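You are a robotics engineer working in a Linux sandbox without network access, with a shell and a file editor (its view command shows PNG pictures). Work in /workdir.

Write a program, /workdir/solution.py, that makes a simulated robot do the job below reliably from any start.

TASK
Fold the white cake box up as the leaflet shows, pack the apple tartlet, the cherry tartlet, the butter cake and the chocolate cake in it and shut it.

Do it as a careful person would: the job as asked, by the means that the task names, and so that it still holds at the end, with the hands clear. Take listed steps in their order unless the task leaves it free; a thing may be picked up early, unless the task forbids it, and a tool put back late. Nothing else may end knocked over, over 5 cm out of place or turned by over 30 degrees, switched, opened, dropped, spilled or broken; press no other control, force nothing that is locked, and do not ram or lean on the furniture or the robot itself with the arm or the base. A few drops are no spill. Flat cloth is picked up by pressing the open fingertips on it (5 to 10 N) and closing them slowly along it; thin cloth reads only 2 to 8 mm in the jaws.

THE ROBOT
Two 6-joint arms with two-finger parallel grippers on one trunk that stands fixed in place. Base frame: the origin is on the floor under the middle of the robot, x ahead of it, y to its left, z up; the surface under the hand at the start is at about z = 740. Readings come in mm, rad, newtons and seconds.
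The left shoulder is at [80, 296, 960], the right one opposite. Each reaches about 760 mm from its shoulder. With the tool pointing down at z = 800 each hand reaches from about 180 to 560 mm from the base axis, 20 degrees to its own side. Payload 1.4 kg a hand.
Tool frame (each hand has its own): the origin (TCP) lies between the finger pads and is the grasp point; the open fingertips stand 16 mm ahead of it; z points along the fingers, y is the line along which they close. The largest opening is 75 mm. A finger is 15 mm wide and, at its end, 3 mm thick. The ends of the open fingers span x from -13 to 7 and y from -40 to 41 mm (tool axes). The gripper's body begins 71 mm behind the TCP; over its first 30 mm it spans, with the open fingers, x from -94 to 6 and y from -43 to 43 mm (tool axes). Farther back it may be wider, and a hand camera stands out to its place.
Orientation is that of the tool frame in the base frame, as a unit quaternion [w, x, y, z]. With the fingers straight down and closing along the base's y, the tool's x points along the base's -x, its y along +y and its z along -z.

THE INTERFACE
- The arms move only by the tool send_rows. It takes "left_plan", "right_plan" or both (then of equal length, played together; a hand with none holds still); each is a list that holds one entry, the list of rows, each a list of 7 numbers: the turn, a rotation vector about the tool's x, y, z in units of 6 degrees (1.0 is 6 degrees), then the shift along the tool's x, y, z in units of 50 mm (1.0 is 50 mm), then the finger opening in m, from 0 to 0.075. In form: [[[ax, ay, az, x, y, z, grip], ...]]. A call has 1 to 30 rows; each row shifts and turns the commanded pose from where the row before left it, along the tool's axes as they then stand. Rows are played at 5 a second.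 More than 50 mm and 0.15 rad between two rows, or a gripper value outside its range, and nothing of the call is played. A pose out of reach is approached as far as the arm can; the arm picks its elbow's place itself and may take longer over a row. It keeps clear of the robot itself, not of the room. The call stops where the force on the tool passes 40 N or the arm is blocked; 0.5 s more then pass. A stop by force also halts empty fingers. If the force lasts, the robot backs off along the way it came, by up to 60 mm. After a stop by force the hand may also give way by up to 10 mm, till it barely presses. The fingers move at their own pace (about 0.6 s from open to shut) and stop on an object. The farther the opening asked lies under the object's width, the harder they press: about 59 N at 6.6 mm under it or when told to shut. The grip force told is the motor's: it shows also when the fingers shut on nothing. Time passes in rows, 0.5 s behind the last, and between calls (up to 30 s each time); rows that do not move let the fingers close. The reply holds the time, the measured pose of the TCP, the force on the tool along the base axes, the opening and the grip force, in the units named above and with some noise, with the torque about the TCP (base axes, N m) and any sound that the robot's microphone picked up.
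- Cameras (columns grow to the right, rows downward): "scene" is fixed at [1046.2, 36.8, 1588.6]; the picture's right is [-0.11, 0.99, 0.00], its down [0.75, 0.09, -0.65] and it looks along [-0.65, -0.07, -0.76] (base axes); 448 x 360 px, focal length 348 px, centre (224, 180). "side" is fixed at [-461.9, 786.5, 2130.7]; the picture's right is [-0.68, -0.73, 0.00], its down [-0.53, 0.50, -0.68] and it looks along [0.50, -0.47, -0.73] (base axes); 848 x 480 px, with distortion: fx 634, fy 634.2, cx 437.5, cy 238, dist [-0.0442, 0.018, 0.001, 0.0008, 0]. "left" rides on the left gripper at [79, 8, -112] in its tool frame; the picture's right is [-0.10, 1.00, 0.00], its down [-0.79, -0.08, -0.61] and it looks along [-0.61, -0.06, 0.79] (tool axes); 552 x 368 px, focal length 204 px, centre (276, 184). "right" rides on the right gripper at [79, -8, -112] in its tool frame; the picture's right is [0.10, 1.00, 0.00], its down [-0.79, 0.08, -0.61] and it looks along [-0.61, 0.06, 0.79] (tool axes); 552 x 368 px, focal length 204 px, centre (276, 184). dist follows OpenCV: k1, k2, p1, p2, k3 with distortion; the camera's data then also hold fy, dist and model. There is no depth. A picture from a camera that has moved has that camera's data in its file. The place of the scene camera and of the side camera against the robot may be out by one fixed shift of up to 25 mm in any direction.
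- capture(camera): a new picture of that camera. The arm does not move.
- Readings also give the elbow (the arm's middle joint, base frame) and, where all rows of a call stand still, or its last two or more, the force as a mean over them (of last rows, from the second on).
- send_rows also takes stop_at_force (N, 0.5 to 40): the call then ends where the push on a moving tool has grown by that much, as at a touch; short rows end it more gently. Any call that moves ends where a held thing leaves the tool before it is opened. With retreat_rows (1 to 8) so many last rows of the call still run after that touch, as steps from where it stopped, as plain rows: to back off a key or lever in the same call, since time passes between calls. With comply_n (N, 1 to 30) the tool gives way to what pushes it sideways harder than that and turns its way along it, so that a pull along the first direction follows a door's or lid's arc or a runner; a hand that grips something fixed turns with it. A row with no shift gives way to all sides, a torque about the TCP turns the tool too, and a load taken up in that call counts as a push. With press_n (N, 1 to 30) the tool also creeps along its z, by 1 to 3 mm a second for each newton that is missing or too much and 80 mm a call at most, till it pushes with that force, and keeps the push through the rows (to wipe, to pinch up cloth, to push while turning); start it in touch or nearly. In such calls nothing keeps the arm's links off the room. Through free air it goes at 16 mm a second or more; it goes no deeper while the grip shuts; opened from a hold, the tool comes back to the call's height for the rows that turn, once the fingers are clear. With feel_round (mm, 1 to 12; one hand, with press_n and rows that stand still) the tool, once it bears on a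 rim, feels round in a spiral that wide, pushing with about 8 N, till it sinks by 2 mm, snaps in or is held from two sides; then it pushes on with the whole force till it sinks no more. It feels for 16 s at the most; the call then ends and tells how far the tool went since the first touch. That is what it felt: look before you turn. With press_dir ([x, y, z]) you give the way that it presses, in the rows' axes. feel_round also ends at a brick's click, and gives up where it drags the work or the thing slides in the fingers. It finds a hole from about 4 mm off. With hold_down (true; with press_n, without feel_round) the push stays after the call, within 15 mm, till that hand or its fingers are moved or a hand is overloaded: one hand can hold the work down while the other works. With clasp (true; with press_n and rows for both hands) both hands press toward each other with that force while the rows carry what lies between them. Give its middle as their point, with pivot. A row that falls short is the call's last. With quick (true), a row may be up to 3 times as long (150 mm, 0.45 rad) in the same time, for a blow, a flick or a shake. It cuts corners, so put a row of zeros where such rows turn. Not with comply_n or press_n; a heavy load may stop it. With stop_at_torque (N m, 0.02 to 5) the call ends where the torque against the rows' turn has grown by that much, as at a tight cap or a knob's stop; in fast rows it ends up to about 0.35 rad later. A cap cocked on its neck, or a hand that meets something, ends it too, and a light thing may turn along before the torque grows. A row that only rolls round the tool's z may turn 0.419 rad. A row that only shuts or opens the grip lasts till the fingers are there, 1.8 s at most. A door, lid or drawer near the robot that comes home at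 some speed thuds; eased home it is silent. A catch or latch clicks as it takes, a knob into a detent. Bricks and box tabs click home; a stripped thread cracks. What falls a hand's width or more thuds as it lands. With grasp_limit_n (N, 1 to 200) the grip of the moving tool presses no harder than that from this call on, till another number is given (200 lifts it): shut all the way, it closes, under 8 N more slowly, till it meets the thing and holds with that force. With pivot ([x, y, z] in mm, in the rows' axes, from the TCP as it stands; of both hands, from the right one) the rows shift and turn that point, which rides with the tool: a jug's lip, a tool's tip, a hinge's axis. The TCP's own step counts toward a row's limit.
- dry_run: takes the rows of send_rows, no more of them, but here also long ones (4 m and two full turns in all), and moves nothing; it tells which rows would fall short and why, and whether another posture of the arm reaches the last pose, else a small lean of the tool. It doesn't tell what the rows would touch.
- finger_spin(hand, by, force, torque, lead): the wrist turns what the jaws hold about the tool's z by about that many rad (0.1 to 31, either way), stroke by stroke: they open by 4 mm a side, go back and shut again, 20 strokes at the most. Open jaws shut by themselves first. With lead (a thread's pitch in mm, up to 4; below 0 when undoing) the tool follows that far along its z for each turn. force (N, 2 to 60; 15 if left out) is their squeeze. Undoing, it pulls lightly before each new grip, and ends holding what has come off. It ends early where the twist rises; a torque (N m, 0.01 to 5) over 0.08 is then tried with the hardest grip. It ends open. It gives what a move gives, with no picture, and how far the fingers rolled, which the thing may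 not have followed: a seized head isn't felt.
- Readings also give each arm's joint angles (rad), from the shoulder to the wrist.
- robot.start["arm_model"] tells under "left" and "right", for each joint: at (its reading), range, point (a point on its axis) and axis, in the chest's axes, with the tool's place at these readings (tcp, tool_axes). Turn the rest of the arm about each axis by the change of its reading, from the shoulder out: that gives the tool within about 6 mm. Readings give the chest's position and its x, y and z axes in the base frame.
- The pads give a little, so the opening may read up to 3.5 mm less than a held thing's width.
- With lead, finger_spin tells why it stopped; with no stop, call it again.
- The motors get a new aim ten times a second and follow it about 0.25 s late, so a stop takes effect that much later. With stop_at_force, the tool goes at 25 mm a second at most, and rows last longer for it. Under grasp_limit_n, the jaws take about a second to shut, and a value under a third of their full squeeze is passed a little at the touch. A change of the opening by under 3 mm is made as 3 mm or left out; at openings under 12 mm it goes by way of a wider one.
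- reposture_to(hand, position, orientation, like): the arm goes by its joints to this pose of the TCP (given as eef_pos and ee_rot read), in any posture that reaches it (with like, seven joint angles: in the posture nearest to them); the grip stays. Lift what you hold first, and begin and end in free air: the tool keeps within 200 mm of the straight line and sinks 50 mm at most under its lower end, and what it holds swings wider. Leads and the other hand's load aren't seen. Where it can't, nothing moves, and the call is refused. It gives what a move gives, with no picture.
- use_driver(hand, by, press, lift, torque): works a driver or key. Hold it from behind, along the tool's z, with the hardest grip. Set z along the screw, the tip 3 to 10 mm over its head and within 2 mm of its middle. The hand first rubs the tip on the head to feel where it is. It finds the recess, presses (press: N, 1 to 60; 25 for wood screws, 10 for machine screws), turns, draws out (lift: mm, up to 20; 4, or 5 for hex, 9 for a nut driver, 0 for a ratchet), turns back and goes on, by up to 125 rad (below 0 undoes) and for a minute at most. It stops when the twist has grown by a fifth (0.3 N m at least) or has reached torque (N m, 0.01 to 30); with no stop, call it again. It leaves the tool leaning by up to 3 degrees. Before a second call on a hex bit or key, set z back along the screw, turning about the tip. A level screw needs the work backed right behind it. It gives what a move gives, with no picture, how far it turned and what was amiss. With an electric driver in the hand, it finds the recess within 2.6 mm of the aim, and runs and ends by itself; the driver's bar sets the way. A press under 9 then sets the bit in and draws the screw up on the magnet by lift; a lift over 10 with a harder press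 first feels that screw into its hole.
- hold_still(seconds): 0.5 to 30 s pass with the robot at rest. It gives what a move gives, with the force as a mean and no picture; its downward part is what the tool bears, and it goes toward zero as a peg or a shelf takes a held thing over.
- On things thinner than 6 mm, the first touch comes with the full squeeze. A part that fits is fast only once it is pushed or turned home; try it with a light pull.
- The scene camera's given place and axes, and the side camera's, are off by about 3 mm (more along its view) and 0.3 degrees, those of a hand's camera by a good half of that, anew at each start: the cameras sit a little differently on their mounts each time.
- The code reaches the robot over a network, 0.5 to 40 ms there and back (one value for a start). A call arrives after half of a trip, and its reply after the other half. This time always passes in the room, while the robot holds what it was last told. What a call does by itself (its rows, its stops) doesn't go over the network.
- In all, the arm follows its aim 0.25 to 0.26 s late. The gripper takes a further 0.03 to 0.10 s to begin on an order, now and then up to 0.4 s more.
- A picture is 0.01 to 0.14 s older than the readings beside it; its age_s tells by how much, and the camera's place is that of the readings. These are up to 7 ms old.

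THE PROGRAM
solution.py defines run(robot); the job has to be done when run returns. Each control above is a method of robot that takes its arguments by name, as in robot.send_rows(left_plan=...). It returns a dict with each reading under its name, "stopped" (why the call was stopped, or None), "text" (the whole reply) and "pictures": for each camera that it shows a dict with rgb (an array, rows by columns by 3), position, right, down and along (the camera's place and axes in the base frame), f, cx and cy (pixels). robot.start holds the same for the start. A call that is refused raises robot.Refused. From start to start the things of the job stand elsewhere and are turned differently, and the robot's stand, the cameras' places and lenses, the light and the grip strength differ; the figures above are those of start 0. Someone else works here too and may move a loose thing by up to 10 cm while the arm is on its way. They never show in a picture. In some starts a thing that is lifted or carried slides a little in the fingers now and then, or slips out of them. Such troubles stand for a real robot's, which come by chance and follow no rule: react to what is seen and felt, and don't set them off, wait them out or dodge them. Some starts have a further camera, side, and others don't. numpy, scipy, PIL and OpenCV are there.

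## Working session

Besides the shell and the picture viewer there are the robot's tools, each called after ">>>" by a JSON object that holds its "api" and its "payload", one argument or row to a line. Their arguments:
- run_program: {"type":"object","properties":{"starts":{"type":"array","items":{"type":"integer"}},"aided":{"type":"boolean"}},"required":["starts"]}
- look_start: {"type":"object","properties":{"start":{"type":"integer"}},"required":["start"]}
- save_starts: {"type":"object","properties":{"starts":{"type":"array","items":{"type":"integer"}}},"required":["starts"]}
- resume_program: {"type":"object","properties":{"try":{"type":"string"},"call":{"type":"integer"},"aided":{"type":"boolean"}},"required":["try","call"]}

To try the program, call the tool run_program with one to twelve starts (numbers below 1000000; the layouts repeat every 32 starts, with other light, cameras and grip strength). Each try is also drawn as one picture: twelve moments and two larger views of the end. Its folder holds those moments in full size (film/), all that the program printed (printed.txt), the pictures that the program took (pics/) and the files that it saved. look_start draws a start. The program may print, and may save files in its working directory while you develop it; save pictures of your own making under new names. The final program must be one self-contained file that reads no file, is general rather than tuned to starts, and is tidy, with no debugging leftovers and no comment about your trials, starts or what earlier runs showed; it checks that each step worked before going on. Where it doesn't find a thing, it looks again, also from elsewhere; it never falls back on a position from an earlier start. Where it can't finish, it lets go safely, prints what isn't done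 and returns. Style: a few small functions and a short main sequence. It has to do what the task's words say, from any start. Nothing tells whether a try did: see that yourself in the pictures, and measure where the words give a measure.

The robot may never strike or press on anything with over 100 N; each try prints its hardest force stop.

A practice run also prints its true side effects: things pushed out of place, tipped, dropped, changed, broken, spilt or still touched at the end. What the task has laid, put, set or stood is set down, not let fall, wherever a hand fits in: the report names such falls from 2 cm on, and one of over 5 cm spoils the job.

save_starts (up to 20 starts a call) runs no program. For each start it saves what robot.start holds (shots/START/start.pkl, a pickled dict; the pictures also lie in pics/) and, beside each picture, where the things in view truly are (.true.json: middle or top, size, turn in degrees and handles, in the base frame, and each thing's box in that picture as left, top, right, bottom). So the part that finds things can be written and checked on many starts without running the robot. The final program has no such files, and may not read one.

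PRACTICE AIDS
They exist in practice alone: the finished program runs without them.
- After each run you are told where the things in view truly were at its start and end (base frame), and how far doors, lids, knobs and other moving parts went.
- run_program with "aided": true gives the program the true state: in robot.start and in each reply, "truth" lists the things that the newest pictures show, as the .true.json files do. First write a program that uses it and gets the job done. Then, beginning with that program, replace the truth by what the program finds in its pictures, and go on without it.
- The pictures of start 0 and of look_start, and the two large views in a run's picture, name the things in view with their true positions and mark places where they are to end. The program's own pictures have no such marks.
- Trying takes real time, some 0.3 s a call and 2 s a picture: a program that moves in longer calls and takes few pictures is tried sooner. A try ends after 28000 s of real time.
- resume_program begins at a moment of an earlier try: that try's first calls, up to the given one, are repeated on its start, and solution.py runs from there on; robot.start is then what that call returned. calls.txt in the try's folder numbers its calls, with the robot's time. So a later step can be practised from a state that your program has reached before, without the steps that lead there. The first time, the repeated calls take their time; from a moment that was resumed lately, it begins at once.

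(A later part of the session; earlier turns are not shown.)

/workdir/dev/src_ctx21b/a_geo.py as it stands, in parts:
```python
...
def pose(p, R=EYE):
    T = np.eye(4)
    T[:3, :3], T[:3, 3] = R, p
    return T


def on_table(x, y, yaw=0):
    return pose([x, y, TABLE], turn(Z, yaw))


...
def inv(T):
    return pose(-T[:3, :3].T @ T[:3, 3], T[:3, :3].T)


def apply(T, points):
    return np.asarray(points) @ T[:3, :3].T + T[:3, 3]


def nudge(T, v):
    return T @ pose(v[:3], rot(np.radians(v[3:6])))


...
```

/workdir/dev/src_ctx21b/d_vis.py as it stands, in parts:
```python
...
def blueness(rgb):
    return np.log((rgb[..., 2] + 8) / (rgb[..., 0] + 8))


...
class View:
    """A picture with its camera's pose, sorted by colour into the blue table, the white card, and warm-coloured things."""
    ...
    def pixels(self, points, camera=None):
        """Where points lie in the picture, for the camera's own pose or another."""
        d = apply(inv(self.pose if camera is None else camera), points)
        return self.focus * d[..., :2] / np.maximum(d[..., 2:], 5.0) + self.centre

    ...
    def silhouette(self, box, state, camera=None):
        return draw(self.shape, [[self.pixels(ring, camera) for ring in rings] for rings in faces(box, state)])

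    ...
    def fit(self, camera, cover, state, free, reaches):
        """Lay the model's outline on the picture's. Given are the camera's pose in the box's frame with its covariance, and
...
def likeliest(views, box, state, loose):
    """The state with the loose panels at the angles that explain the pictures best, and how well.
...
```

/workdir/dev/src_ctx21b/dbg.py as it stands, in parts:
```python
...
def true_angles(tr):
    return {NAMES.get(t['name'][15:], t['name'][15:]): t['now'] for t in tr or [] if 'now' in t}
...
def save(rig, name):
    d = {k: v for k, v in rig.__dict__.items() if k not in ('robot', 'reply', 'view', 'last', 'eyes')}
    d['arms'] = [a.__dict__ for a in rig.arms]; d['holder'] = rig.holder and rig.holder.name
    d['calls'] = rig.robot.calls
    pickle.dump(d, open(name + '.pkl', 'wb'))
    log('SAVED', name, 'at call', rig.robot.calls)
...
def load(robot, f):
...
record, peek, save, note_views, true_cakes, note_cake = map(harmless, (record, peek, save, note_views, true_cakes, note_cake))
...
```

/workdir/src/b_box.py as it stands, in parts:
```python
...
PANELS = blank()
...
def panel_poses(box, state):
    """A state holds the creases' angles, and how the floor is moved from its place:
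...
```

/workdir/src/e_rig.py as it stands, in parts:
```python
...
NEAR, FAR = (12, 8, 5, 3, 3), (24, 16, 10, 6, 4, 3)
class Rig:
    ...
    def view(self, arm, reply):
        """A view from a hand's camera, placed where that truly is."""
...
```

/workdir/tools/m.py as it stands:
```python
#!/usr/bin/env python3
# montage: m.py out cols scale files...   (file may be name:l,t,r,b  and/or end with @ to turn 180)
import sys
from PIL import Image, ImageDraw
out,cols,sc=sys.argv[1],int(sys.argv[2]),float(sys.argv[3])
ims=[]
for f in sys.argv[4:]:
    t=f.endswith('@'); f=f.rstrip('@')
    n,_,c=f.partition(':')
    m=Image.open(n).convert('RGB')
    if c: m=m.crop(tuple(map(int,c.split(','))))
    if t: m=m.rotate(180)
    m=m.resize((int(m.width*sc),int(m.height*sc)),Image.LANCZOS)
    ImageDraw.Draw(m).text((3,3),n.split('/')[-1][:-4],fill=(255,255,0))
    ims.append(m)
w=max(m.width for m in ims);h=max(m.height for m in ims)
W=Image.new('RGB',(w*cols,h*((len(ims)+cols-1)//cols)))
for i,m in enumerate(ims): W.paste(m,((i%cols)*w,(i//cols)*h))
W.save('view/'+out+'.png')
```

```bash
cd /workdir && cat src/f_find.py src/dbg.py; cat runs/084_start3316/pics/616_right.json; cat tools/b2.sh; cat dev/main.py
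```

```text
def viewing(rig, arm, target, distance, yaw):
    """Ways to look at a point from that far, with the hand turned by about yaw from the way to its base."""
    sight, scene = turn(Y, -14) @ Z, rig.scene()
    for lean, more, extra in itertools.product(range(0, 51, 10), (0, -20, 20), (0, 50, 100)):
        R = arm.leaning(target, lean, yaw + more)
        yield arm, lean / 5 + abs(more) / 10 + extra / 20, [(tool_at(target, R, HAND[0, :3] + (distance + extra) * sight), 75, scene)]


def face(rig, arm, target, distance, yaw=0):
    """Turn a hand's camera on a point of the table, if there is a way."""
    best = rig.ranked(viewing(rig, arm, np.r_[target[:2], TABLE], distance, yaw), rig.body(rig.other(arm)))
    if best:
        rig.travel(arm, best[0][1][2][0][0], 75)
    return bool(best)


def sight(rig, arm, loose, earlier):
    """A view of the whole box. If the box is not found, the hand looks from other places."""
    for shift, yaw in (((0, 0), 0), ((0, 0), 40), ((0, 160), -20), ((0, -160), 20), ((120, 0), -40)):
        view = face(rig, arm, rig.place[:2] + shift, 320, yaw) and rig.search(arm, loose, earlier)
        if view:
            return view
    raise Trouble('the box is not to be seen')


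def inspect(rig, *loose):
    """Measure panels from where they stand out best against the table, till the first of them is known well.
    A surprise takes a second view."""
    middle, options, views = apply(rig.box, [0, np.mean([np.mean(PANELS[name][3], 0)[1] for name in loose]) / 2, 0]), [], []
    for arm, x, y in itertools.product(rig.arms, (-90, 0, 90), (-90, 0, 90)):
        eye = rig.eyes[arm]
        for _, (_, _, ((T, *_),)) in rig.ranked(viewing(rig, arm, middle + (x, y, 0), 220, 0), least=5)[:1]:
            options.append((eye.telling(rig.box, rig.angles, loose, T @ eye.mount), arm, T))
    expected, sure = rig.angles, False
    for _ in range(3 if options else 0):
        _, arm, T = max(options, key=lambda option: option[0])
        log('  inspect', arm.name, max(o[0] for o in options))
        rig.make_room(rig.other(arm))
        rig.travel(arm, T, 75)
        if view := rig.search(arm, loose, views, expected):
            views, sure = [*views, view], sure or rig.doubt[loose[0]] < 2.5
        if sure and (views[1:] or abs(rig.angles[loose[0]] - expected[loose[0]]) < 13):
            break
        options = [option for option in options if np.linalg.norm((option[2] - T)[:, 3]) > 110] or options
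    if not sure:
        raise Trouble(f'the {loose[0]} is not to be seen')


def cells(points):
    return (points[:, :2] - GRID[0, 0, :2]) / CELL


def outlines(mask):
    """The outlines, on the table, of a mask over the grid."""
    rings = cv2.findContours(np.uint8(mask), cv2.RETR_EXTERNAL, cv2.CHAIN_APPROX_SIMPLE)[0]
    return [np.float32(CELL * ring[:, 0] + GRID[0, 0, :2]) for ring in rings]


def walls(ring):
    """Upright blocks along those sides of an outline that are within reach."""
    corners, middle = cv2.approxPolyDP(ring, 12, True)[:, 0], dots([(350, y, TABLE) for y in (-150, 0, 150)])
    for a, b in zip(corners, np.roll(corners, -1, 0)):
        wall = block(on_table(*a, np.degrees(np.arctan2(*(b - a)[::-1]))), (0, -5, 0), (np.linalg.norm(b - a), 5, 300))
        if room(middle, wall) < 450:
            yield wall


def chart(rig, views):
    """Map the table and what stands on it: that is wherever no view shows the table, but for the box.
    Small warm-coloured things are low boards with cakes; large ones are taken to be tall. What is hidden now stays on the map."""
    bare = sum(view.at(grown(grown(view.table, -1), 1)) for view in views) > 0.5
    bare |= grown(draw(bare.shape, [[cells(rings[0])] for rings in faces(rig.box, rig.angles)]), 2)
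    new = rig.table is None
    if new:
        rig.table = cv2.convexHull(max(outlines(grown(bare, -4)), key=cv2.contourArea))[:, 0]
    taken, warm = draw(bare.shape, [[cells(rig.table)]]) & ~bare, sum(view.at(view.warm) for view in views) > 0.5
    before, rig.low = rig.low, []
    for ring in outlines(grown(grown(taken, -4), 4)):
        centre, size, yaw = cv2.minAreaRect(ring)
        if np.prod(size) < 5e4 and rig.inland(centre) > 30 and warm[draw(bare.shape, [[cells(ring)]]) > 0].mean() > 0.2:
            rig.low.append(block(on_table(*centre, yaw), np.r_[size, 0] / -2 - (3, 3, 0), np.r_[size, 56] / 2 + (3, 3, 0)))
        elif new and np.prod(size) > 2e4:
            rig.tall += walls(ring)
    hidden = dots(GRID[grown(taken, -2)] + 14 * Z)[:, None]
    hidden = hidden[room(hidden, rig.low) > 0]
    rig.low += [low for low in before if np.sum(room(hidden, low) < 0) * CELL ** 2 > 1.5 * low[0, 4] * low[1, 4]]


def survey(rig, loose=()):
    """Find the box and chart the table. The first time, more views also teach how the arms differ from their readings."""
    rig.clear()
    views, loose = [], () if rig.table is None else loose
    for arm in rig.arms:
        views.append(sight(rig, arm, loose, views))
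        beside = (470, -320 * SIGN[arm.name])
        for target, distance, yaw in [(rig.place, 220, 55), (rig.place, 220, -55)] * (rig.table is None) + [(beside, 340, 0)]:
            if face(rig, arm, target, distance, yaw):
                views.append(rig.snap(arm))
                rig.match(views[-1], rig.place, (0.5, 0.2), FAR if rig.table is None else NEAR)
        rig.park(arm)
        views.append(rig.snap(arm))
    chart(rig, views)
    rig.lost = False
    note_views(rig, views)


def spot_cakes(rig):
    """Look into the box and at the low things, if need be from more sides.
    Returns the cakes' tops: those on the left first, and there the lighter."""
    found, places = [], [np.r_[rig.place[:2], TABLE + 21]] + [np.r_[-b[:, 3] @ b[:, :2], TABLE + 26] for b in rig.low]
    elsewhere = [np.array([x, y, TABLE + 26]) for y in (330, -330) for x in (350, 550)]
    for yaw, more in ((0, []), (60, elsewhere), (-60, [])):
        for place in places + more:
            arm = rig.arms[int(place[1] > 0)]
            rig.make_room(rig.other(arm))
            if face(rig, arm, place, 250, yaw):
                found += rig.snap(arm).cakes(place); note_cake(rig, rig.last, place)
        cakes = []
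        for sure, green, top in sorted(found, key=lambda cake: -cake[0]):
            if sure > 0.43 and all(np.linalg.norm(top - other) > 42 for *_, other in cakes):
                cakes.append((top[1] < rig.place[1], -green, top))
        log('cakes seen', *[(round(float(f[0]), 2), f[2][:2].round()) for f in found])
        if len(cakes) >= 4:
            return [top for *_, top in sorted(cakes[:4], key=lambda cake: cake[:2])]
        places += [top for *_, top in cakes if cdist([top], places).min() > 70]
    raise Trouble('not all four cakes are to be seen')


import pickle
np.set_printoptions(precision=1, suppress=True, linewidth=190)
def log(*a):
    print(*[round(float(v), 1) if isinstance(v, (float, np.floating)) else v for v in a], file=open('log.txt', 'a'))
NAMES = {'front wall': 'front', 'wall top': 'top', 'inner wall': 'inner', 'back wall': 'back', 'lid flap': 'flap', 'right lid wing': 'right wing', 'left lid wing': 'left wing'}
def true_angles(tr):
    return {NAMES.get(t['name'][15:], t['name'][15:]): t['now'] for t in tr or [] if 'now' in t}
def true_box(tr):
    for t in tr or []:
        if t['name'] == 'white cake box': return np.array([*t['centre'], t['yaw'], t['tilt']])
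def short(k): return ''.join(w[0] for w in k.split()) + ('' if ' ' in k else k[1:3])
def brief(a):
    return ' '.join(short(k) + f'={v:.1f}' for k, v in sorted(a.items()) if abs(v) > 1.6)
def record(rig, view, C, S, free, fit):
    n = rig.robot.calls
    pickle.dump(dict(pic=view.pic, C=C, S=S, free=free, angles=dict(rig.angles), truth=rig.truth, place=rig.place.copy(), pose=view.pose), open(f'look{n:03d}.pkl', 'wb'))
    ta = true_angles(rig.truth)
    log(f'  look{n}', *getattr(view, 'stats', ()), *((fit[0], ' '.join(f"{short(k)}:{fit[2][k]:.0f}~{fit[3][k]:.0f}/{ta.get(k, 0):.0f}" for k in free if free[k] > 2.4 or abs(fit[2][k] - ta.get(k, fit[2][k])) > 4), 'BELIED' * int(view.belies(nudge(C, fit[0]), fit[2]))) if fit else ['none']))
def truth_now(rig, cam):
    rig.truth = rig.robot.capture(camera=cam).get('truth')
def peek(rig, tag, arm, cam=None):
    truth_now(rig, cam or arm.name); B = inv(rig.box)
    a, c = apply(B @ arm.true(), TIP), apply(B @ arm.true(arm.aim), TIP)
    log(f' {rig.robot.calls}', tag, 'off', a - c, np.degrees(rotvec((B @ arm.true())[:3, :3] @ (B @ arm.true(arm.aim))[:3, :3].T)), 'F', B[:3, :3] @ arm.force, 'w', arm.width, rig.reply[arm.name + '_grip_force'], 'oF', B[:3, :3] @ rig.other(arm).force,
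        '|', true_box(rig.truth), brief(true_angles(rig.truth)), *rig.robot.heard); rig.robot.heard.clear()
def save(rig, name):
    d = {k: v for k, v in rig.__dict__.items() if k not in ('robot', 'reply', 'view', 'last', 'eyes')}
    d['arms'] = [a.__dict__ for a in rig.arms]; d['holder'] = rig.holder and rig.holder.name
    d['calls'] = rig.robot.calls
    pickle.dump(d, open(name + '.pkl', 'wb'))
    log('SAVED', name, 'at call', rig.robot.calls)
class Count:
    def __init__(self, robot, n=0):
        self.r, self.calls, self.start, self.Refused = robot, n, robot.start, robot.Refused
        self.heard = []
    def __getattr__(self, k):
        def f(**kw):
            self.calls += 1
            r = getattr(self.r, k)(**kw)
            self.heard += [f'{key}={v}' for key, v in r.items() if not key.startswith(('left', 'right', 'chest')) and key not in ('t', 'text', 'pictures', 'truth', 'stops so far', 'stopped') and v and not key.startswith('stopped')]
            return r
        return f
def load(robot, f):
    d = pickle.load(open('/workdir/runs/' + f + '.pkl', 'rb'))
    rig = Rig.__new__(Rig)
    rig.__dict__.update(d)
    rig.robot = robot and Count(robot, d['calls'])
    rig.arms = []
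    for a in d['arms']:
        arm = Arm.__new__(Arm); arm.load = NO_LOAD; arm.__dict__.update(a); rig.arms.append(arm)
    rig.holder = {a.name: a for a in rig.arms}.get(d['holder'])
    rig.__dict__.setdefault('tall', []); rig.__dict__.setdefault('low', list(d.get('things', {}).values())); rig.__dict__.setdefault('table', None)
    for k, v in dict(doubt={}, tries=0, lost=False).items(): rig.__dict__.setdefault(k, v)
    start = pickle.load(open('/workdir/shots/0/start.pkl', 'rb')); rig.eyes = {}
    for arm in rig.arms:
        arm.__dict__.setdefault('beyond', arm.aim); rig.eyes[arm] = rig.view(Arm(start, arm.name), start)
    rig.reply = robot and robot.start; rig.__dict__.setdefault('force', 0)
    return rig
def true_things(rig, start):
    import json, glob
    th = {t['name']: t for f in glob.glob(f'/workdir/shots/{start % 32}/pics/*.true.json') for t in json.load(open(f))['things']}
    rig.place = np.array([*th['white cake box']['centre'][:2], th['white cake box']['yaw']])
    for pair in (('apple tartlet', 'cherry tartlet'), ('butter cake', 'chocolate cake')):
        a, b = (np.array(th[n]['centre'][:2]) for n in pair)
        rig.low.append(block(on_table(*(a + b) / 2, np.degrees(np.arctan2(*(b - a)[::-1]))), (-88, -48, 0), (88, 48, 28)))
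def cheat(rig, cam='scene'):
    truth_now(rig, cam); a = true_angles(rig.truth); rig.angles.update(a); log('  cheat', true_box(rig.truth), brief(a))

def begin(robot):
    """A rig placed by the true positions of the layout that the start's truth matches."""
    import json, glob
    rig = Rig(Count(robot))
    tb = true_box(robot.start['truth'])
    def dist(n):
        for f in glob.glob(f'/workdir/shots/{n}/pics/*.true.json'):
            b = true_box(json.load(open(f))['things'])
            if b is not None: return np.abs(b - tb).sum()
    rig.layout = min(range(32), key=dist)
    true_things(rig, rig.layout)
    return rig
def why(rig, option, others=()):
    arm, out = option[0], {}
    for i, (T, width, scene, *_) in enumerate(option[2]):
        q = arm.joints(T); fingers, hand, links, hull = arm.balls(q, width, T); body = np.r_[hand, links]; things = [*STAND, *rig.tall, *rig.low]
        sl = np.degrees(np.r_[np.minimum(q - arm.range[:, 0], arm.range[:, 1] - q), q[2] - 0.45])
        parts = {f'J{sl.argmin() + 1}': 2.5 * sl.min(), 'body-things': room(body, [TOP, *things]) - 5, 'body-box': room(body, scene[0]) - 5, 'fing-things': room(fingers, things) - 3, 'fing-box': 4 * room(fingers, scene[1]),
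                 'fing-table': 4 * (min(fingers[:, 2] - fingers[:, 3]) - TABLE + 7), 'self': apart(body[:len(HAND)], body[len(HAND) + 4:]) + 10, 'stand': room(hull, STAND) - 10}
        if len(others): parts.update({'other': apart(hull, others) - 15})
        for k, v in parts.items():
            if v < out.get(k, (20,))[0]: out[k] = round(v), i
    return out
def whynot(rig, options, others=(), n=6):
    rows = [(o, why(rig, o, others)) for o in options]
    rows.sort(key=lambda r: -min([v[0] for v in r[1].values()], default=20))
    for o, w in rows[:n]: print(o[0].name, round(o[1], 1), w)
    return [r[0] for r in rows]
def note_views(rig, views):
    pickle.dump(dict(views=[(v.pic, v.pose) for v in views], place=rig.place, angles=rig.angles), open(f'views{rig.robot.calls:03d}.pkl', 'wb'))
    log('survey', rig.place, true_box(rig.truth), 'low', len(rig.low), 'tall', len(rig.tall))
def true_cakes(rig):
    B = inv(on_table(*true_box(rig.truth)[[0, 1, 3]])) if true_box(rig.truth) is not None else np.eye(4)
    return [(t['name'][:4], apply(B, t['centre']).round(), t.get('tilt')) for t in rig.truth or [] if t['name'].endswith(('tartlet', 'cake'))]
def note_cake(rig, view, top):
    pickle.dump(dict(pic=view.pic, pose=view.pose, truth=rig.truth, top=top), open(f'cake{rig.robot.calls:03d}.pkl', 'wb'))

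def harmless(f):
    def g(*a, **k):
        try: return f(*a, **k)
        except Exception as e: log('DEBUG ERROR', f.__name__, repr(e))
    return g
record, peek, save, note_views, true_cakes, note_cake = map(harmless, (record, peek, save, note_views, true_cakes, note_cake))

def work(rig, steps):
    left = list(itertools.dropwhile(lambda step: achieve(rig, step), steps))
    with contextlib.suppress(Trouble):
        rig.clear()
    for action, part, _ in left:
        print('Not done:', action.__name__.replace('_', ' '), part)
{"position": [456.7, -82.9, 941.9], "right": [0.9974, 0.068, 0.0218], "down": [0.0622, -0.9772, 0.2029], "along": [0.0351, -0.201, -0.9789], "f": 204.2, "cx": 276.0, "cy": 184.0, "age_s": 0.026}#!/bin/bash
cd /workdir; cat src/[a-k]_*.py src/dbg.py "$@" > solution.py; python3 -c "import solution"
def run(robot):
    work(Rig(Count(robot)), STEPS)
```

```bash
cd /workdir && mkdir -p /tmp/w && cat src/[a-k]_*.py src/dbg.py > /tmp/w/dbgsol.py && cat > tools/refit.py <<'E'
import sys, json; sys.path.insert(0,'/tmp/w')
from dbgsol import *
from PIL import Image
def pic(f):
    d=json.load(open(f[:-4]+'.json')); d['rgb']=np.array(Image.open(f).convert('RGB')); return d
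BASE={'right side':89,'left side':89,'front':90,'top':90,'inner':89,'right front ear':90,'left front ear':90,'right back ear':90,'left back ear':90,'right wing':95,'left wing':95}
def over_(view,C,state,name):
    im=np.uint8(view.pic['rgb']).copy(); im=cv2.resize(im,None,fx=2,fy=2)
    for n,T in panel_poses(np.eye(4),state).items():
        if n in('lid','flap','top','front'):
            uv=view.pixels(apply(T,np.c_[PANELS[n][3],np.zeros(len(PANELS[n][3]))]),C)
            cv2.polylines(im,[np.int32(uv*2+0.5)],True,(255,0,0) if n=='flap' else (0,160,0),1)
    Image.fromarray(im).save(name)
if __name__=='__main__':
    P='runs/084_start3316/pics/'
    for n,st in ((598,dict(back=90,lid=58,flap=55)),(600,dict(back=90,lid=58,flap=55)),(614,dict(back=86,lid=83,flap=104)),(616,dict(back=86,lid=83,flap=104)),(619,dict(back=86,lid=80,flap=90)),(657,dict(back=86,lid=83,flap=104)),(659,dict(back=86,lid=83,flap=104))):
        p=pic(f'{P}{n}_right.png'); v=View(p); v.pic=p
        state={**BASE,**st}
        best=None
        for yaw in(-8,0,8):
          for dx in(-20,0,20):
            for y in (-40,-20,0,20):
                place=np.array([v.pose[0,3]+dx,y-20,yaw]); C=inv(on_table(*place))@v.pose
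                S=np.diag(np.r_[20,20,6,4,4,8]**2.)
                f=v.fit(C,S,state,dict(lid=8,flap=8,back=2),FAR)
                if f and (best is None or v.stats[0]>best[0]): best=v.stats[0],v.stats,nudge(C,f[0]),f[2],f[3]
        if not best: print(n,'none'); continue
        _,stats,C,a,d=best
        print(n,stats,{k:(round(a[k]),round(d[k],1)) for k in d},'rim',apply(panel_poses(np.eye(4),a)['lid'],259*Y)[2].round(1),C[:3,3])
        box=v.pose@inv(C)
        l,w=likeliest([v],box,state,['lid','flap']); print('   likeliest',l['lid'],l['flap'],w,[ (fl,int(v.evidence[v.silhouette(box,{**a,'flap':fl})>0].sum())) for fl in range(50,111,10)])
        over_(v,C,a,f'/tmp/w/o{n}.png')
E
time python3 tools/refit.py && python3 tools/m.py a 3 0.8 /tmp/w/o{598,614,616,619,657,659}.png:200,0,950,500
```

```text
598 (np.int64(280), np.int64(297), 297) {'lid': (55, np.float64(1.3)), 'flap': (55, np.float64(3.7)), 'back': (89, np.float64(1.2))} rim 129.7 [ -4.8 -71.6 303.5]
   likeliest 63 21 24007.0 [(50, 23264), (60, 23155), (70, 23079), (80, 22948), (90, 22829), (100, 22698), (110, 22606)]
600 (np.int64(252), np.int64(274), 274) {'lid': (56, np.float64(1.2)), 'flap': (53, np.float64(3.5)), 'back': (90, np.float64(1.2))} rim 126.7 [ -3.8 -79.4 300. ]
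   likeliest 60 27 23749.0 [(50, 23160), (60, 23046), (70, 22978), (80, 22842), (90, 22741), (100, 22644), (110, 22552)]
614 (np.int64(131), np.int64(147), 214) {'lid': (64, np.float64(1.2)), 'flap': (103, np.float64(8.0)), 'back': (93, np.float64(1.4))} rim 101.7 [ -2.3 -23.4 215. ]
   likeliest 54 9 46463.0 [(50, 44743), (60, 44504), (70, 44299), (80, 43795), (90, 43469), (100, 43429), (110, 43437)]
616 (np.int64(90), np.int64(100), 162) {'lid': (84, np.float64(1.6)), 'flap': (104, np.float64(7.9)), 'back': (85, np.float64(1.3))} rim 75.4 [-10.6 -77.3 204.6]
   likeliest 81 18 36667.0 [(50, 36322), (60, 36069), (70, 35637), (80, 35238), (90, 35237), (100, 35235), (110, 35232)]
619 (np.int64(228), np.int64(255), 337) {'lid': (81, np.float64(1.2)), 'flap': (75, np.float64(1.2)), 'back': (83, np.float64(1.2))} rim 84.5 [ -2.2 -44.8 331.2]
   likeliest 72 6 17629.0 [(50, 16699), (60, 16300), (70, 15910), (80, 15717), (90, 15717), (100, 15717), (110, 15717)]
657 (np.int64(134), np.int64(139), 208) {'lid': (68, np.float64(1.2)), 'flap': (103, np.float64(8.0)), 'back': (91, np.float64(1.4))} rim 96.9 [ -1.  -17.6 213.5]
   likeliest 57 0 45985.0 [(50, 44178), (60, 44009), (70, 43764), (80, 43477), (90, 43320), (100, 43327), (110, 43330)]
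659 (np.int64(92), np.int64(94), 119) {'lid': (83, np.float64(1.8)), 'flap': (104, np.float64(7.8)), 'back': (85, np.float64(1.2))} rim 76.2 [ -6.1 -68.4 197.8]
   likeliest 80 10 40941.0 [(50, 40178), (60, 39884), (70, 39404), (80, 38933), (90, 38922), (100, 38908), (110, 38908)]
real	0m21.234s
user	0m21.091s
sys	0m0.079s
```

View /workdir/view/a.png

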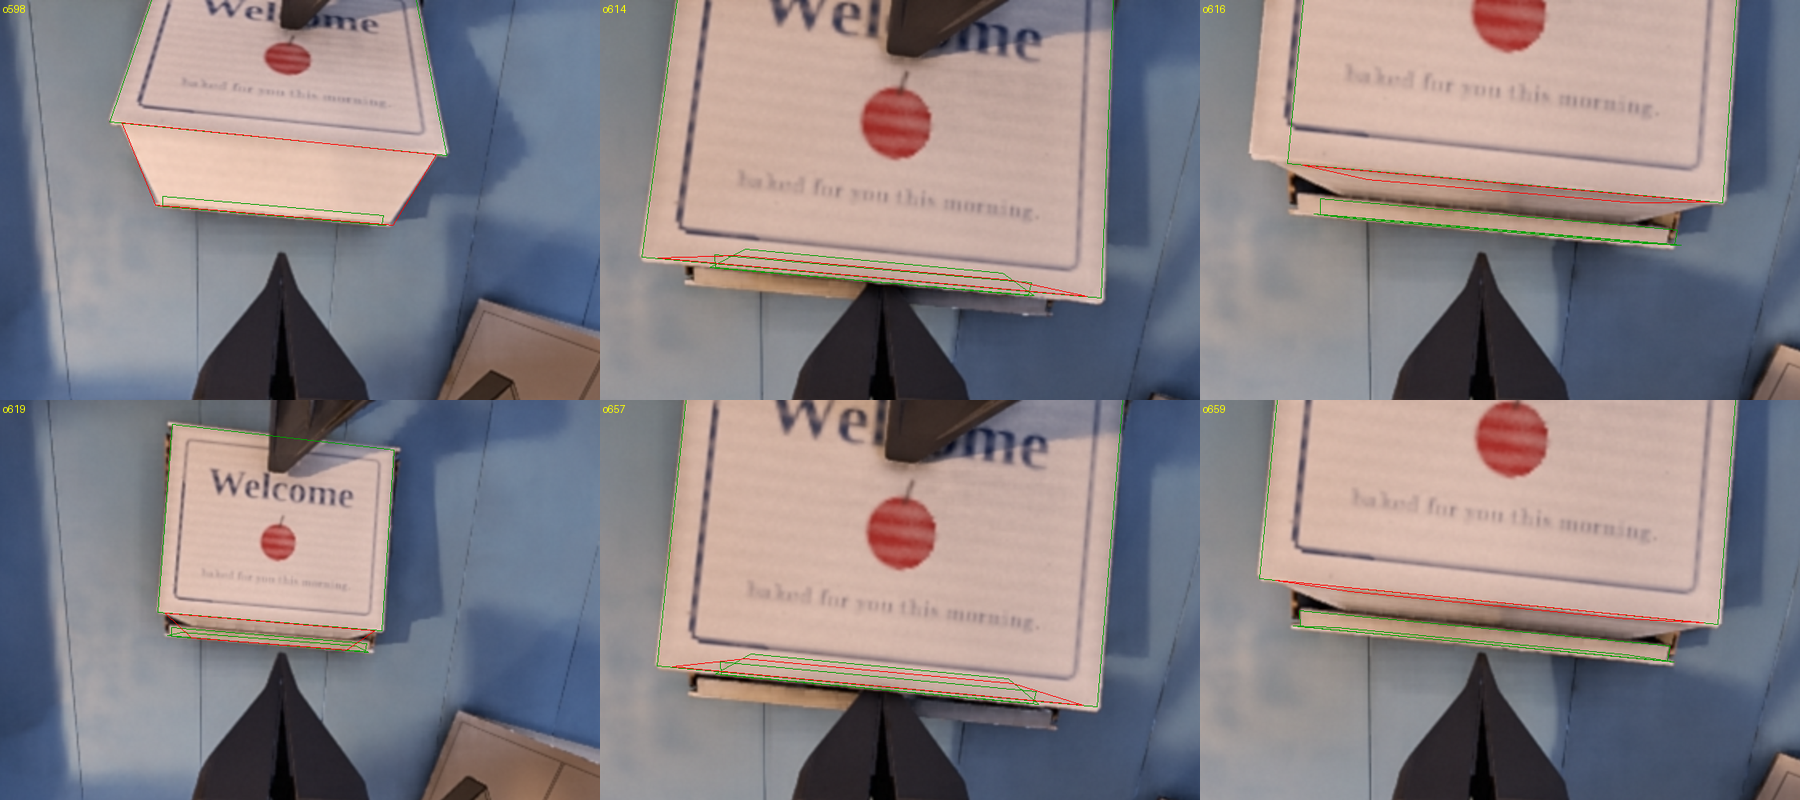

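```bash
cd /workdir && cat > tools/evid.py <<'E'
import sys; sys.path.insert(0,'/workdir/tools')
from refit import *
fs=sys.argv[1:]
out=[]
for i,f in enumerate(fs):
    p=pic(f); v=View(p)
    b=blueness(v.rgb); bluish=(b>0.2)&(v.rgb[...,2]>70)
    print(f.split('/')[-1], 'table',np.median(np.r_[0.4,b[bluish]]).round(2),'white',np.median(np.r_[0,b[(np.abs(b)<0.22)&(v.rgb.min(2)>120)]]).round(2), np.histogram(b[v.rgb.min(2)>100],np.arange(-.5,.61,.05))[0]//300)
    e=np.dstack([v.evidence>0,v.warm*0.6,v.evidence<0])*255
    Image.fromarray(np.uint8(np.hstack([p['rgb'],e]))).save(f'/tmp/w/e{i:02d}.png')
E
P=runs/084_start3316/pics; rm -f /tmp/w/e*.png; python3 tools/evid.py $P/{598,616,637,659,670,703,744,828}_right.png && python3 tools/m.py a 2 0.8 /tmp/w/e0*.png
```

```text
598_right.png table 0.45 white 0.04 [ 0  4 25 20 13 32 27 21  3  3 29 47 16 10  6 25 32  8  0  0  0  0]
616_right.png table 0.38 white -0.04 [ 0  0  6  9 10 51 54  6 10 29 44 33 12  7 14 28 11  0  0  0  0  0]
637_right.png table 0.39 white -0.05 [ 0  1  4  3 32 34 72  8 11 30 38 34 12  7 10 31 15  1  0  0  0  0]
659_right.png table 0.38 white -0.04 [ 0  1  6  6  6 54 58  6  9 30 44 32 12  7 13 29 13  0  0  0  0  0]
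670_right.png table 0.37 white -0.11 [ 6 15 20  2  1 14  4  2  1  2  3  8 31 14 14  4  1  0  0  0  0  0]
703_right.png table 0.34 white 0.12 [12 20 25 16  8 10  2  1  3  2  7 19 30 32 21  8  2  0  0  0  0  0]
744_right.png table 0.5 white 0.15 [ 3  6  7 11 10  6  7  5  1  1  1  8 78 86  8 10  3  0  0  0  0  0]
828_right.png table 0.4 white -0.05 [ 0  0  1  6 44 65 52 16 11 34 54 27  7  3  2  1  0  0  0  0  0  0]
```

View /workdir/view/a.png

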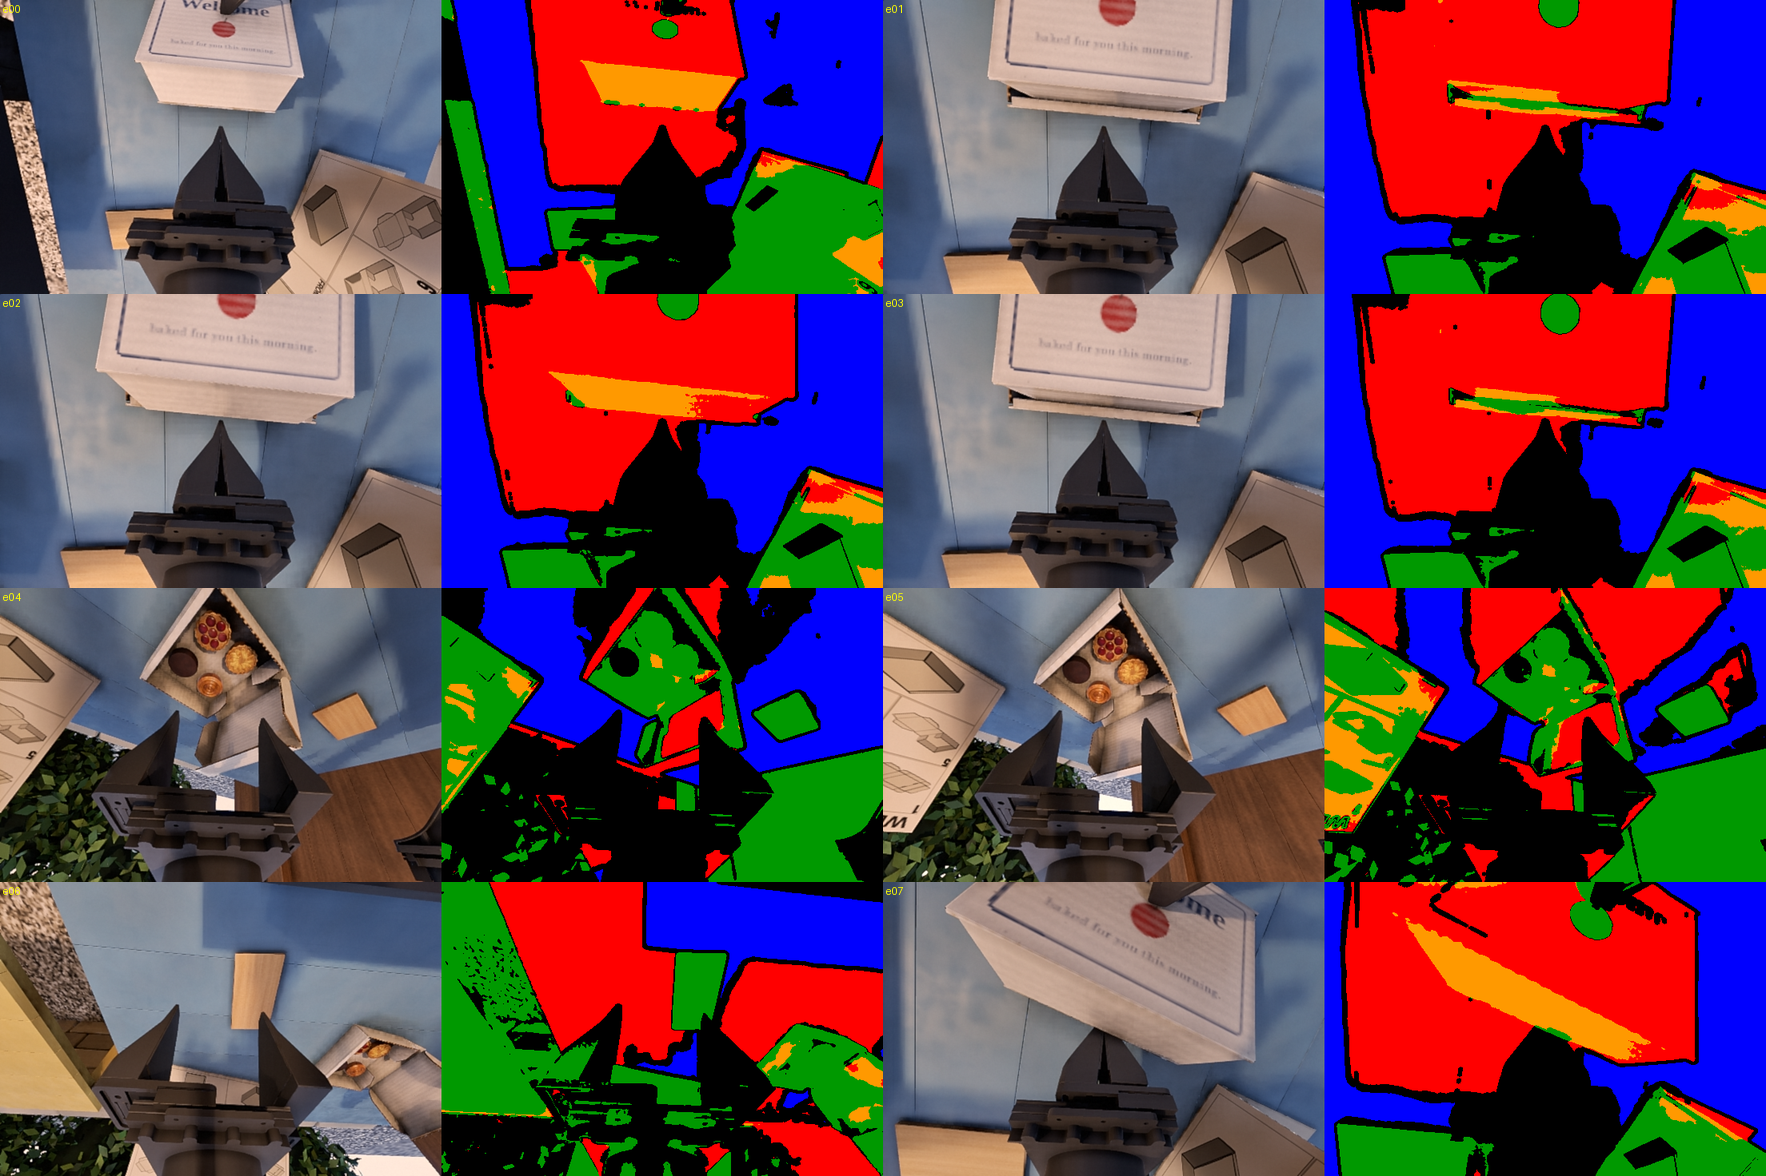

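```bash
cd /workdir; du -sh runs; df -h . | tail -1; nproc; free -g | head -2; for d in runs/*; do n=$(ls $d | grep -c '^look.*pkl'); [ $n -gt 5 ] && echo -n "$(basename $d):$n "; done; echo; ls shots | tr '\n' ' '; python3 -c "import sklearn" ; python3 -c "import matplotlib; print('mpl')"
```

```text
19G	runs
/dev/vda        252G   21G   61G  25% /
2
               total        used        free      shared  buff/cache   available
Mem:               3           0           3           0           0           3
014_start20:20 024_start10:18 024_start11:18 024_start17:18 024_start20:18 025_start20:10 027_start20:10 029_start20:7 037_start20:9 038_start20:6 040_start20:6 043_start2:8 043_start21:8 043_start26:8 043_start7:8 044_start2:9 044_start26:9 044_start7:9 045_start13:11 045_start20:11 045_start26:11 045_start5:11 046_start13:49 046_start20:88 046_start26:72 046_start5:103 047_start20:7 048_start1:38 048_start10:35 048_start11:38 048_start12:62 048_start13:66 048_start2:55 048_start3:38 048_start4:61 048_start6:73 048_start7:69 048_start8:32 048_start9:37 053_start1:84 053_start10:96 053_start11:86 053_start12:49 053_start13:84 053_start2:66 053_start3:100 053_start4:87 053_start6:83 053_start7:67 053_start8:88 053_start9:112 057_start112:106 057_start145:101 057_start178:83 057_start211:83 057_start245:114 057_start278:91 057_start314:77 057_start348:91 057_start383:101 057_start386:136 057_start46:96 057_start79:101 058_start416:70 058_start453:108 058_start494:84 058_start527:107 058_start562:85 058_start596:83 058_start629:96 058_start663:89 058_start696:88 058_start729:85 058_start764:83 058_start799:89 059_start1021:86 059_start1054:85 059_start1059:40 059_start1092:93 059_start1127:114 059_start416:90 059_start494:85 059_start663:86 059_start885:114 059_start901:94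 059_start943:87 059_start987:127 060_start1059:6 061_start885:11 062_start1127:11 063_start1092:13 064_start1127:11 065_start885:15 066_start1153:85 066_start1190:100 066_start1224:91 066_start1257:93 066_start1290:100 066_start1323:158 066_start1356:84 066_start1389:86 066_start1411:61 066_start1447:87 066_start1493:82 066_start1522:82 067_start1153:8 067_start1224:8 067_start1290:8 067_start1356:8 068_start1153:8 068_start1224:8 068_start1290:8 068_start1356:8 069_start1153:8 069_start1190:8 069_start1290:8 069_start1356:8 070_start1127:8 070_start1153:8 070_start1190:8 070_start1290:8 070_start1447:8 070_start629:8 071_start1153:8 071_start1190:8 071_start1290:8 071_start1447:8 072_start1127:8 072_start1153:8 072_start1290:8 072_start1447:8 073_start1257:104 073_start1602:111 073_start1648:93 073_start1681:99 073_start1715:83 073_start1748:76 073_start1782:108 073_start1816:90 073_start1849:92 073_start1882:86 073_start1916:94 073_start1951:89 079_start2016:98 079_start2049:89 079_start2083:95 079_start2116:76 079_start2149:90 079_start2183:90 079_start2216:91 079_start2251:107 079_start2284:101 079_start2317:104 079_start2357:87 079_start2397:89 083_start2116:91 083_start2251:112 083_start2406:86 083_start2442:103 083_start2478:91 083_start2511:101 083_start2546:91 083_start2583:90 083_start2619:87 083_start2654:97 083_start2658:120 083_start2697:104 
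0 1 10 11 12 13 14 15 16 17 18 19 2 20 21 22 23 24 25 26 27 28 29 3 30 31 32 33 34 35 36 37 38 39 4 40 41 42 43 44 45 46 47 48 49 5 50 51 6 7 8 9 charts.pkl Traceback (most recent call last):
  File "<string>", line 1, in <module>
    import sklearn
ModuleNotFoundError: No module named 'sklearn'
Traceback (most recent call last):
  File "<string>", line 1, in <module>
    import matplotlib; print('mpl')
    ^^^^^^^^^^^^^^^^^
ModuleNotFoundError: No module named 'matplotlib'
```

```bash
cd /workdir && cat > /tmp/w/var.py <<'E'
import glob,re
from PIL import Image, ImageDraw
seen={}
for d in sorted(glob.glob('runs/0[5-9]*_start*')):
    s=int(d.split('start')[1]); fs=sorted(glob.glob(d+'/pics/*_left.png'))
    if len(fs)>20 and s not in seen: seen[s]=fs[1]
print(len(seen))
W=Image.new('RGB',(12*160,((len(seen)+11)//12)*107))
for i,(s,f) in enumerate(sorted(seen.items())):
    m=Image.open(f).convert('RGB').resize((160,107)); ImageDraw.Draw(m).text((2,95),str(s),fill=(255,255,0)); W.paste(m,(i%12*160,i//12*107))
W.save('view/a.png')
E
python3 /tmp/w/var.py
```

```text
102
```

View /workdir/view/a.png

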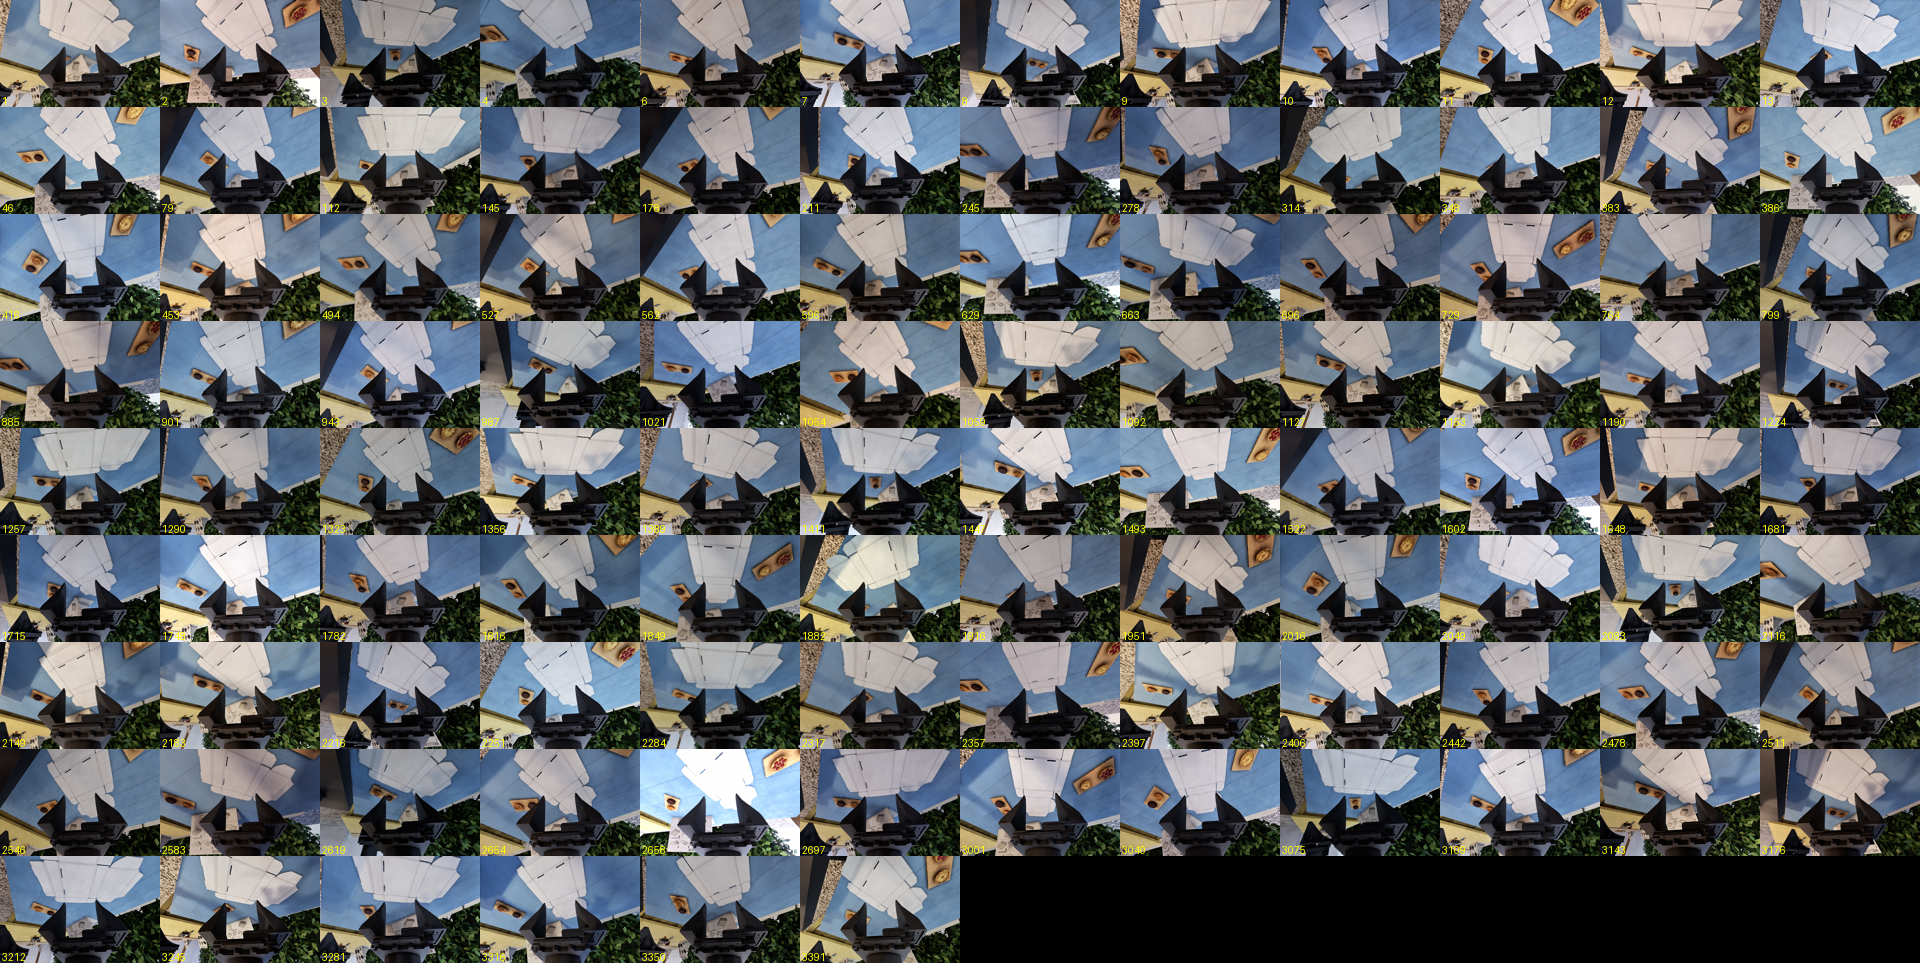

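```bash
cd /workdir && cat > tools/labels.py <<'E'
import sys, glob, os; sys.path.insert(0,'/workdir/tools')
from refit import *
seen={}
for d in sorted(glob.glob('runs/0[5-9]*_start*'),reverse=True):
    s=int(d.split('start')[1]); fs=sorted(glob.glob(d+'/look*.pkl'))
    if len(fs)>55 and s not in seen: seen[s]=fs
part=int(sys.argv[1]); out={}
for s,fs in sorted(seen.items())[part::2]:
    rows=[]
    for f in fs[:8]+fs[8:-6:6]+fs[-6:]:
        try: d=pickle.load(open(f,'rb'))
        except Exception: continue
        v=View(d['pic']); ta=true_angles(d['truth']); st={**d['angles'],**ta}
        fit=v.fit(d['C'],d['S'],st,{k:2 for k in d['free']},FAR)
        if not fit: continue
        C=nudge(d['C'],fit[0])
        sil=v.silhouette(np.eye(4),fit[2],C)>0
        n=int(f[-7:-4])
        side=[x for x in glob.glob(os.path.dirname(f)+'/pics/*.json') if 0] 
        rows.append(dict(f=f,C=C,state=fit[2],sil=np.packbits(sil)))
    out[s]=rows; print(s,len(rows),flush=True)
pickle.dump(out,open(f'/tmp/w/labels{part}.pkl','wb'))
E
(OMP_NUM_THREADS=1 python3 tools/labels.py 0 > /tmp/w/l0.txt 2>&1 & OMP_NUM_THREADS=1 python3 tools/labels.py 1 > /tmp/w/l1.txt 2>&1; wait); cat /tmp/w/l0.txt /tmp/w/l1.txt | tr '\n' ';'; python3 - <<'E'
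import pickle
d=pickle.load(open('/workdir/runs/083_start2697/'+sorted(x for x in __import__('os').listdir('/workdir/runs/083_start2697') if x.startswith('look'))[0],'rb'))
print({k:(v if k!='rgb' else v.shape) for k,v in d['pic'].items()})
E
```

```text
1 25;3 27;6 24;8 27;10 28;13 26;79 29;145 28;211 26;278 27;348 27;386 35;453 29;527 28;596 26;663 26;729 26;799 27;901 28;987 32;1054 26;1127 31;1190 29;1257 28;1323 37;1389 25;1447 27;1522 26;1648 27;1715 26;1782 30;1849 27;1916 27;2016 28;2083 26;2149 27;2216 27;2284 29;2357 26;2406 26;2478 26;2546 27;2619 26;2658 32;2 13;4 25;7 23;9 31;11 26;46 26;112 30;178 26;245 31;314 24;383 29;416 27;494 26;562 26;629 27;696 27;764 26;885 28;943 27;1021 26;1092 28;1153 25;1224 27;1290 29;1356 26;1411 22;1493 26;1602 30;1681 28;1748 15;1816 27;1882 26;1951 26;2049 27;2116 27;2183 27;2251 30;2317 29;2397 25;2442 29;2511 28;2583 27;2654 28;2697 28;{'position': array([ 323.9,  -89.9, 1035.5]), 'right': array([-0.7131,  0.7009, -0.0188]), 'down': array([0.4554, 0.4833, 0.7477]), 'along': array([ 0.5331,  0.5247, -0.6638]), 'f': 204.2, 'cx': 276.0, 'cy': 184.0, 'age_s': 0.03, 'rgb': (368, 552, 3)}
```

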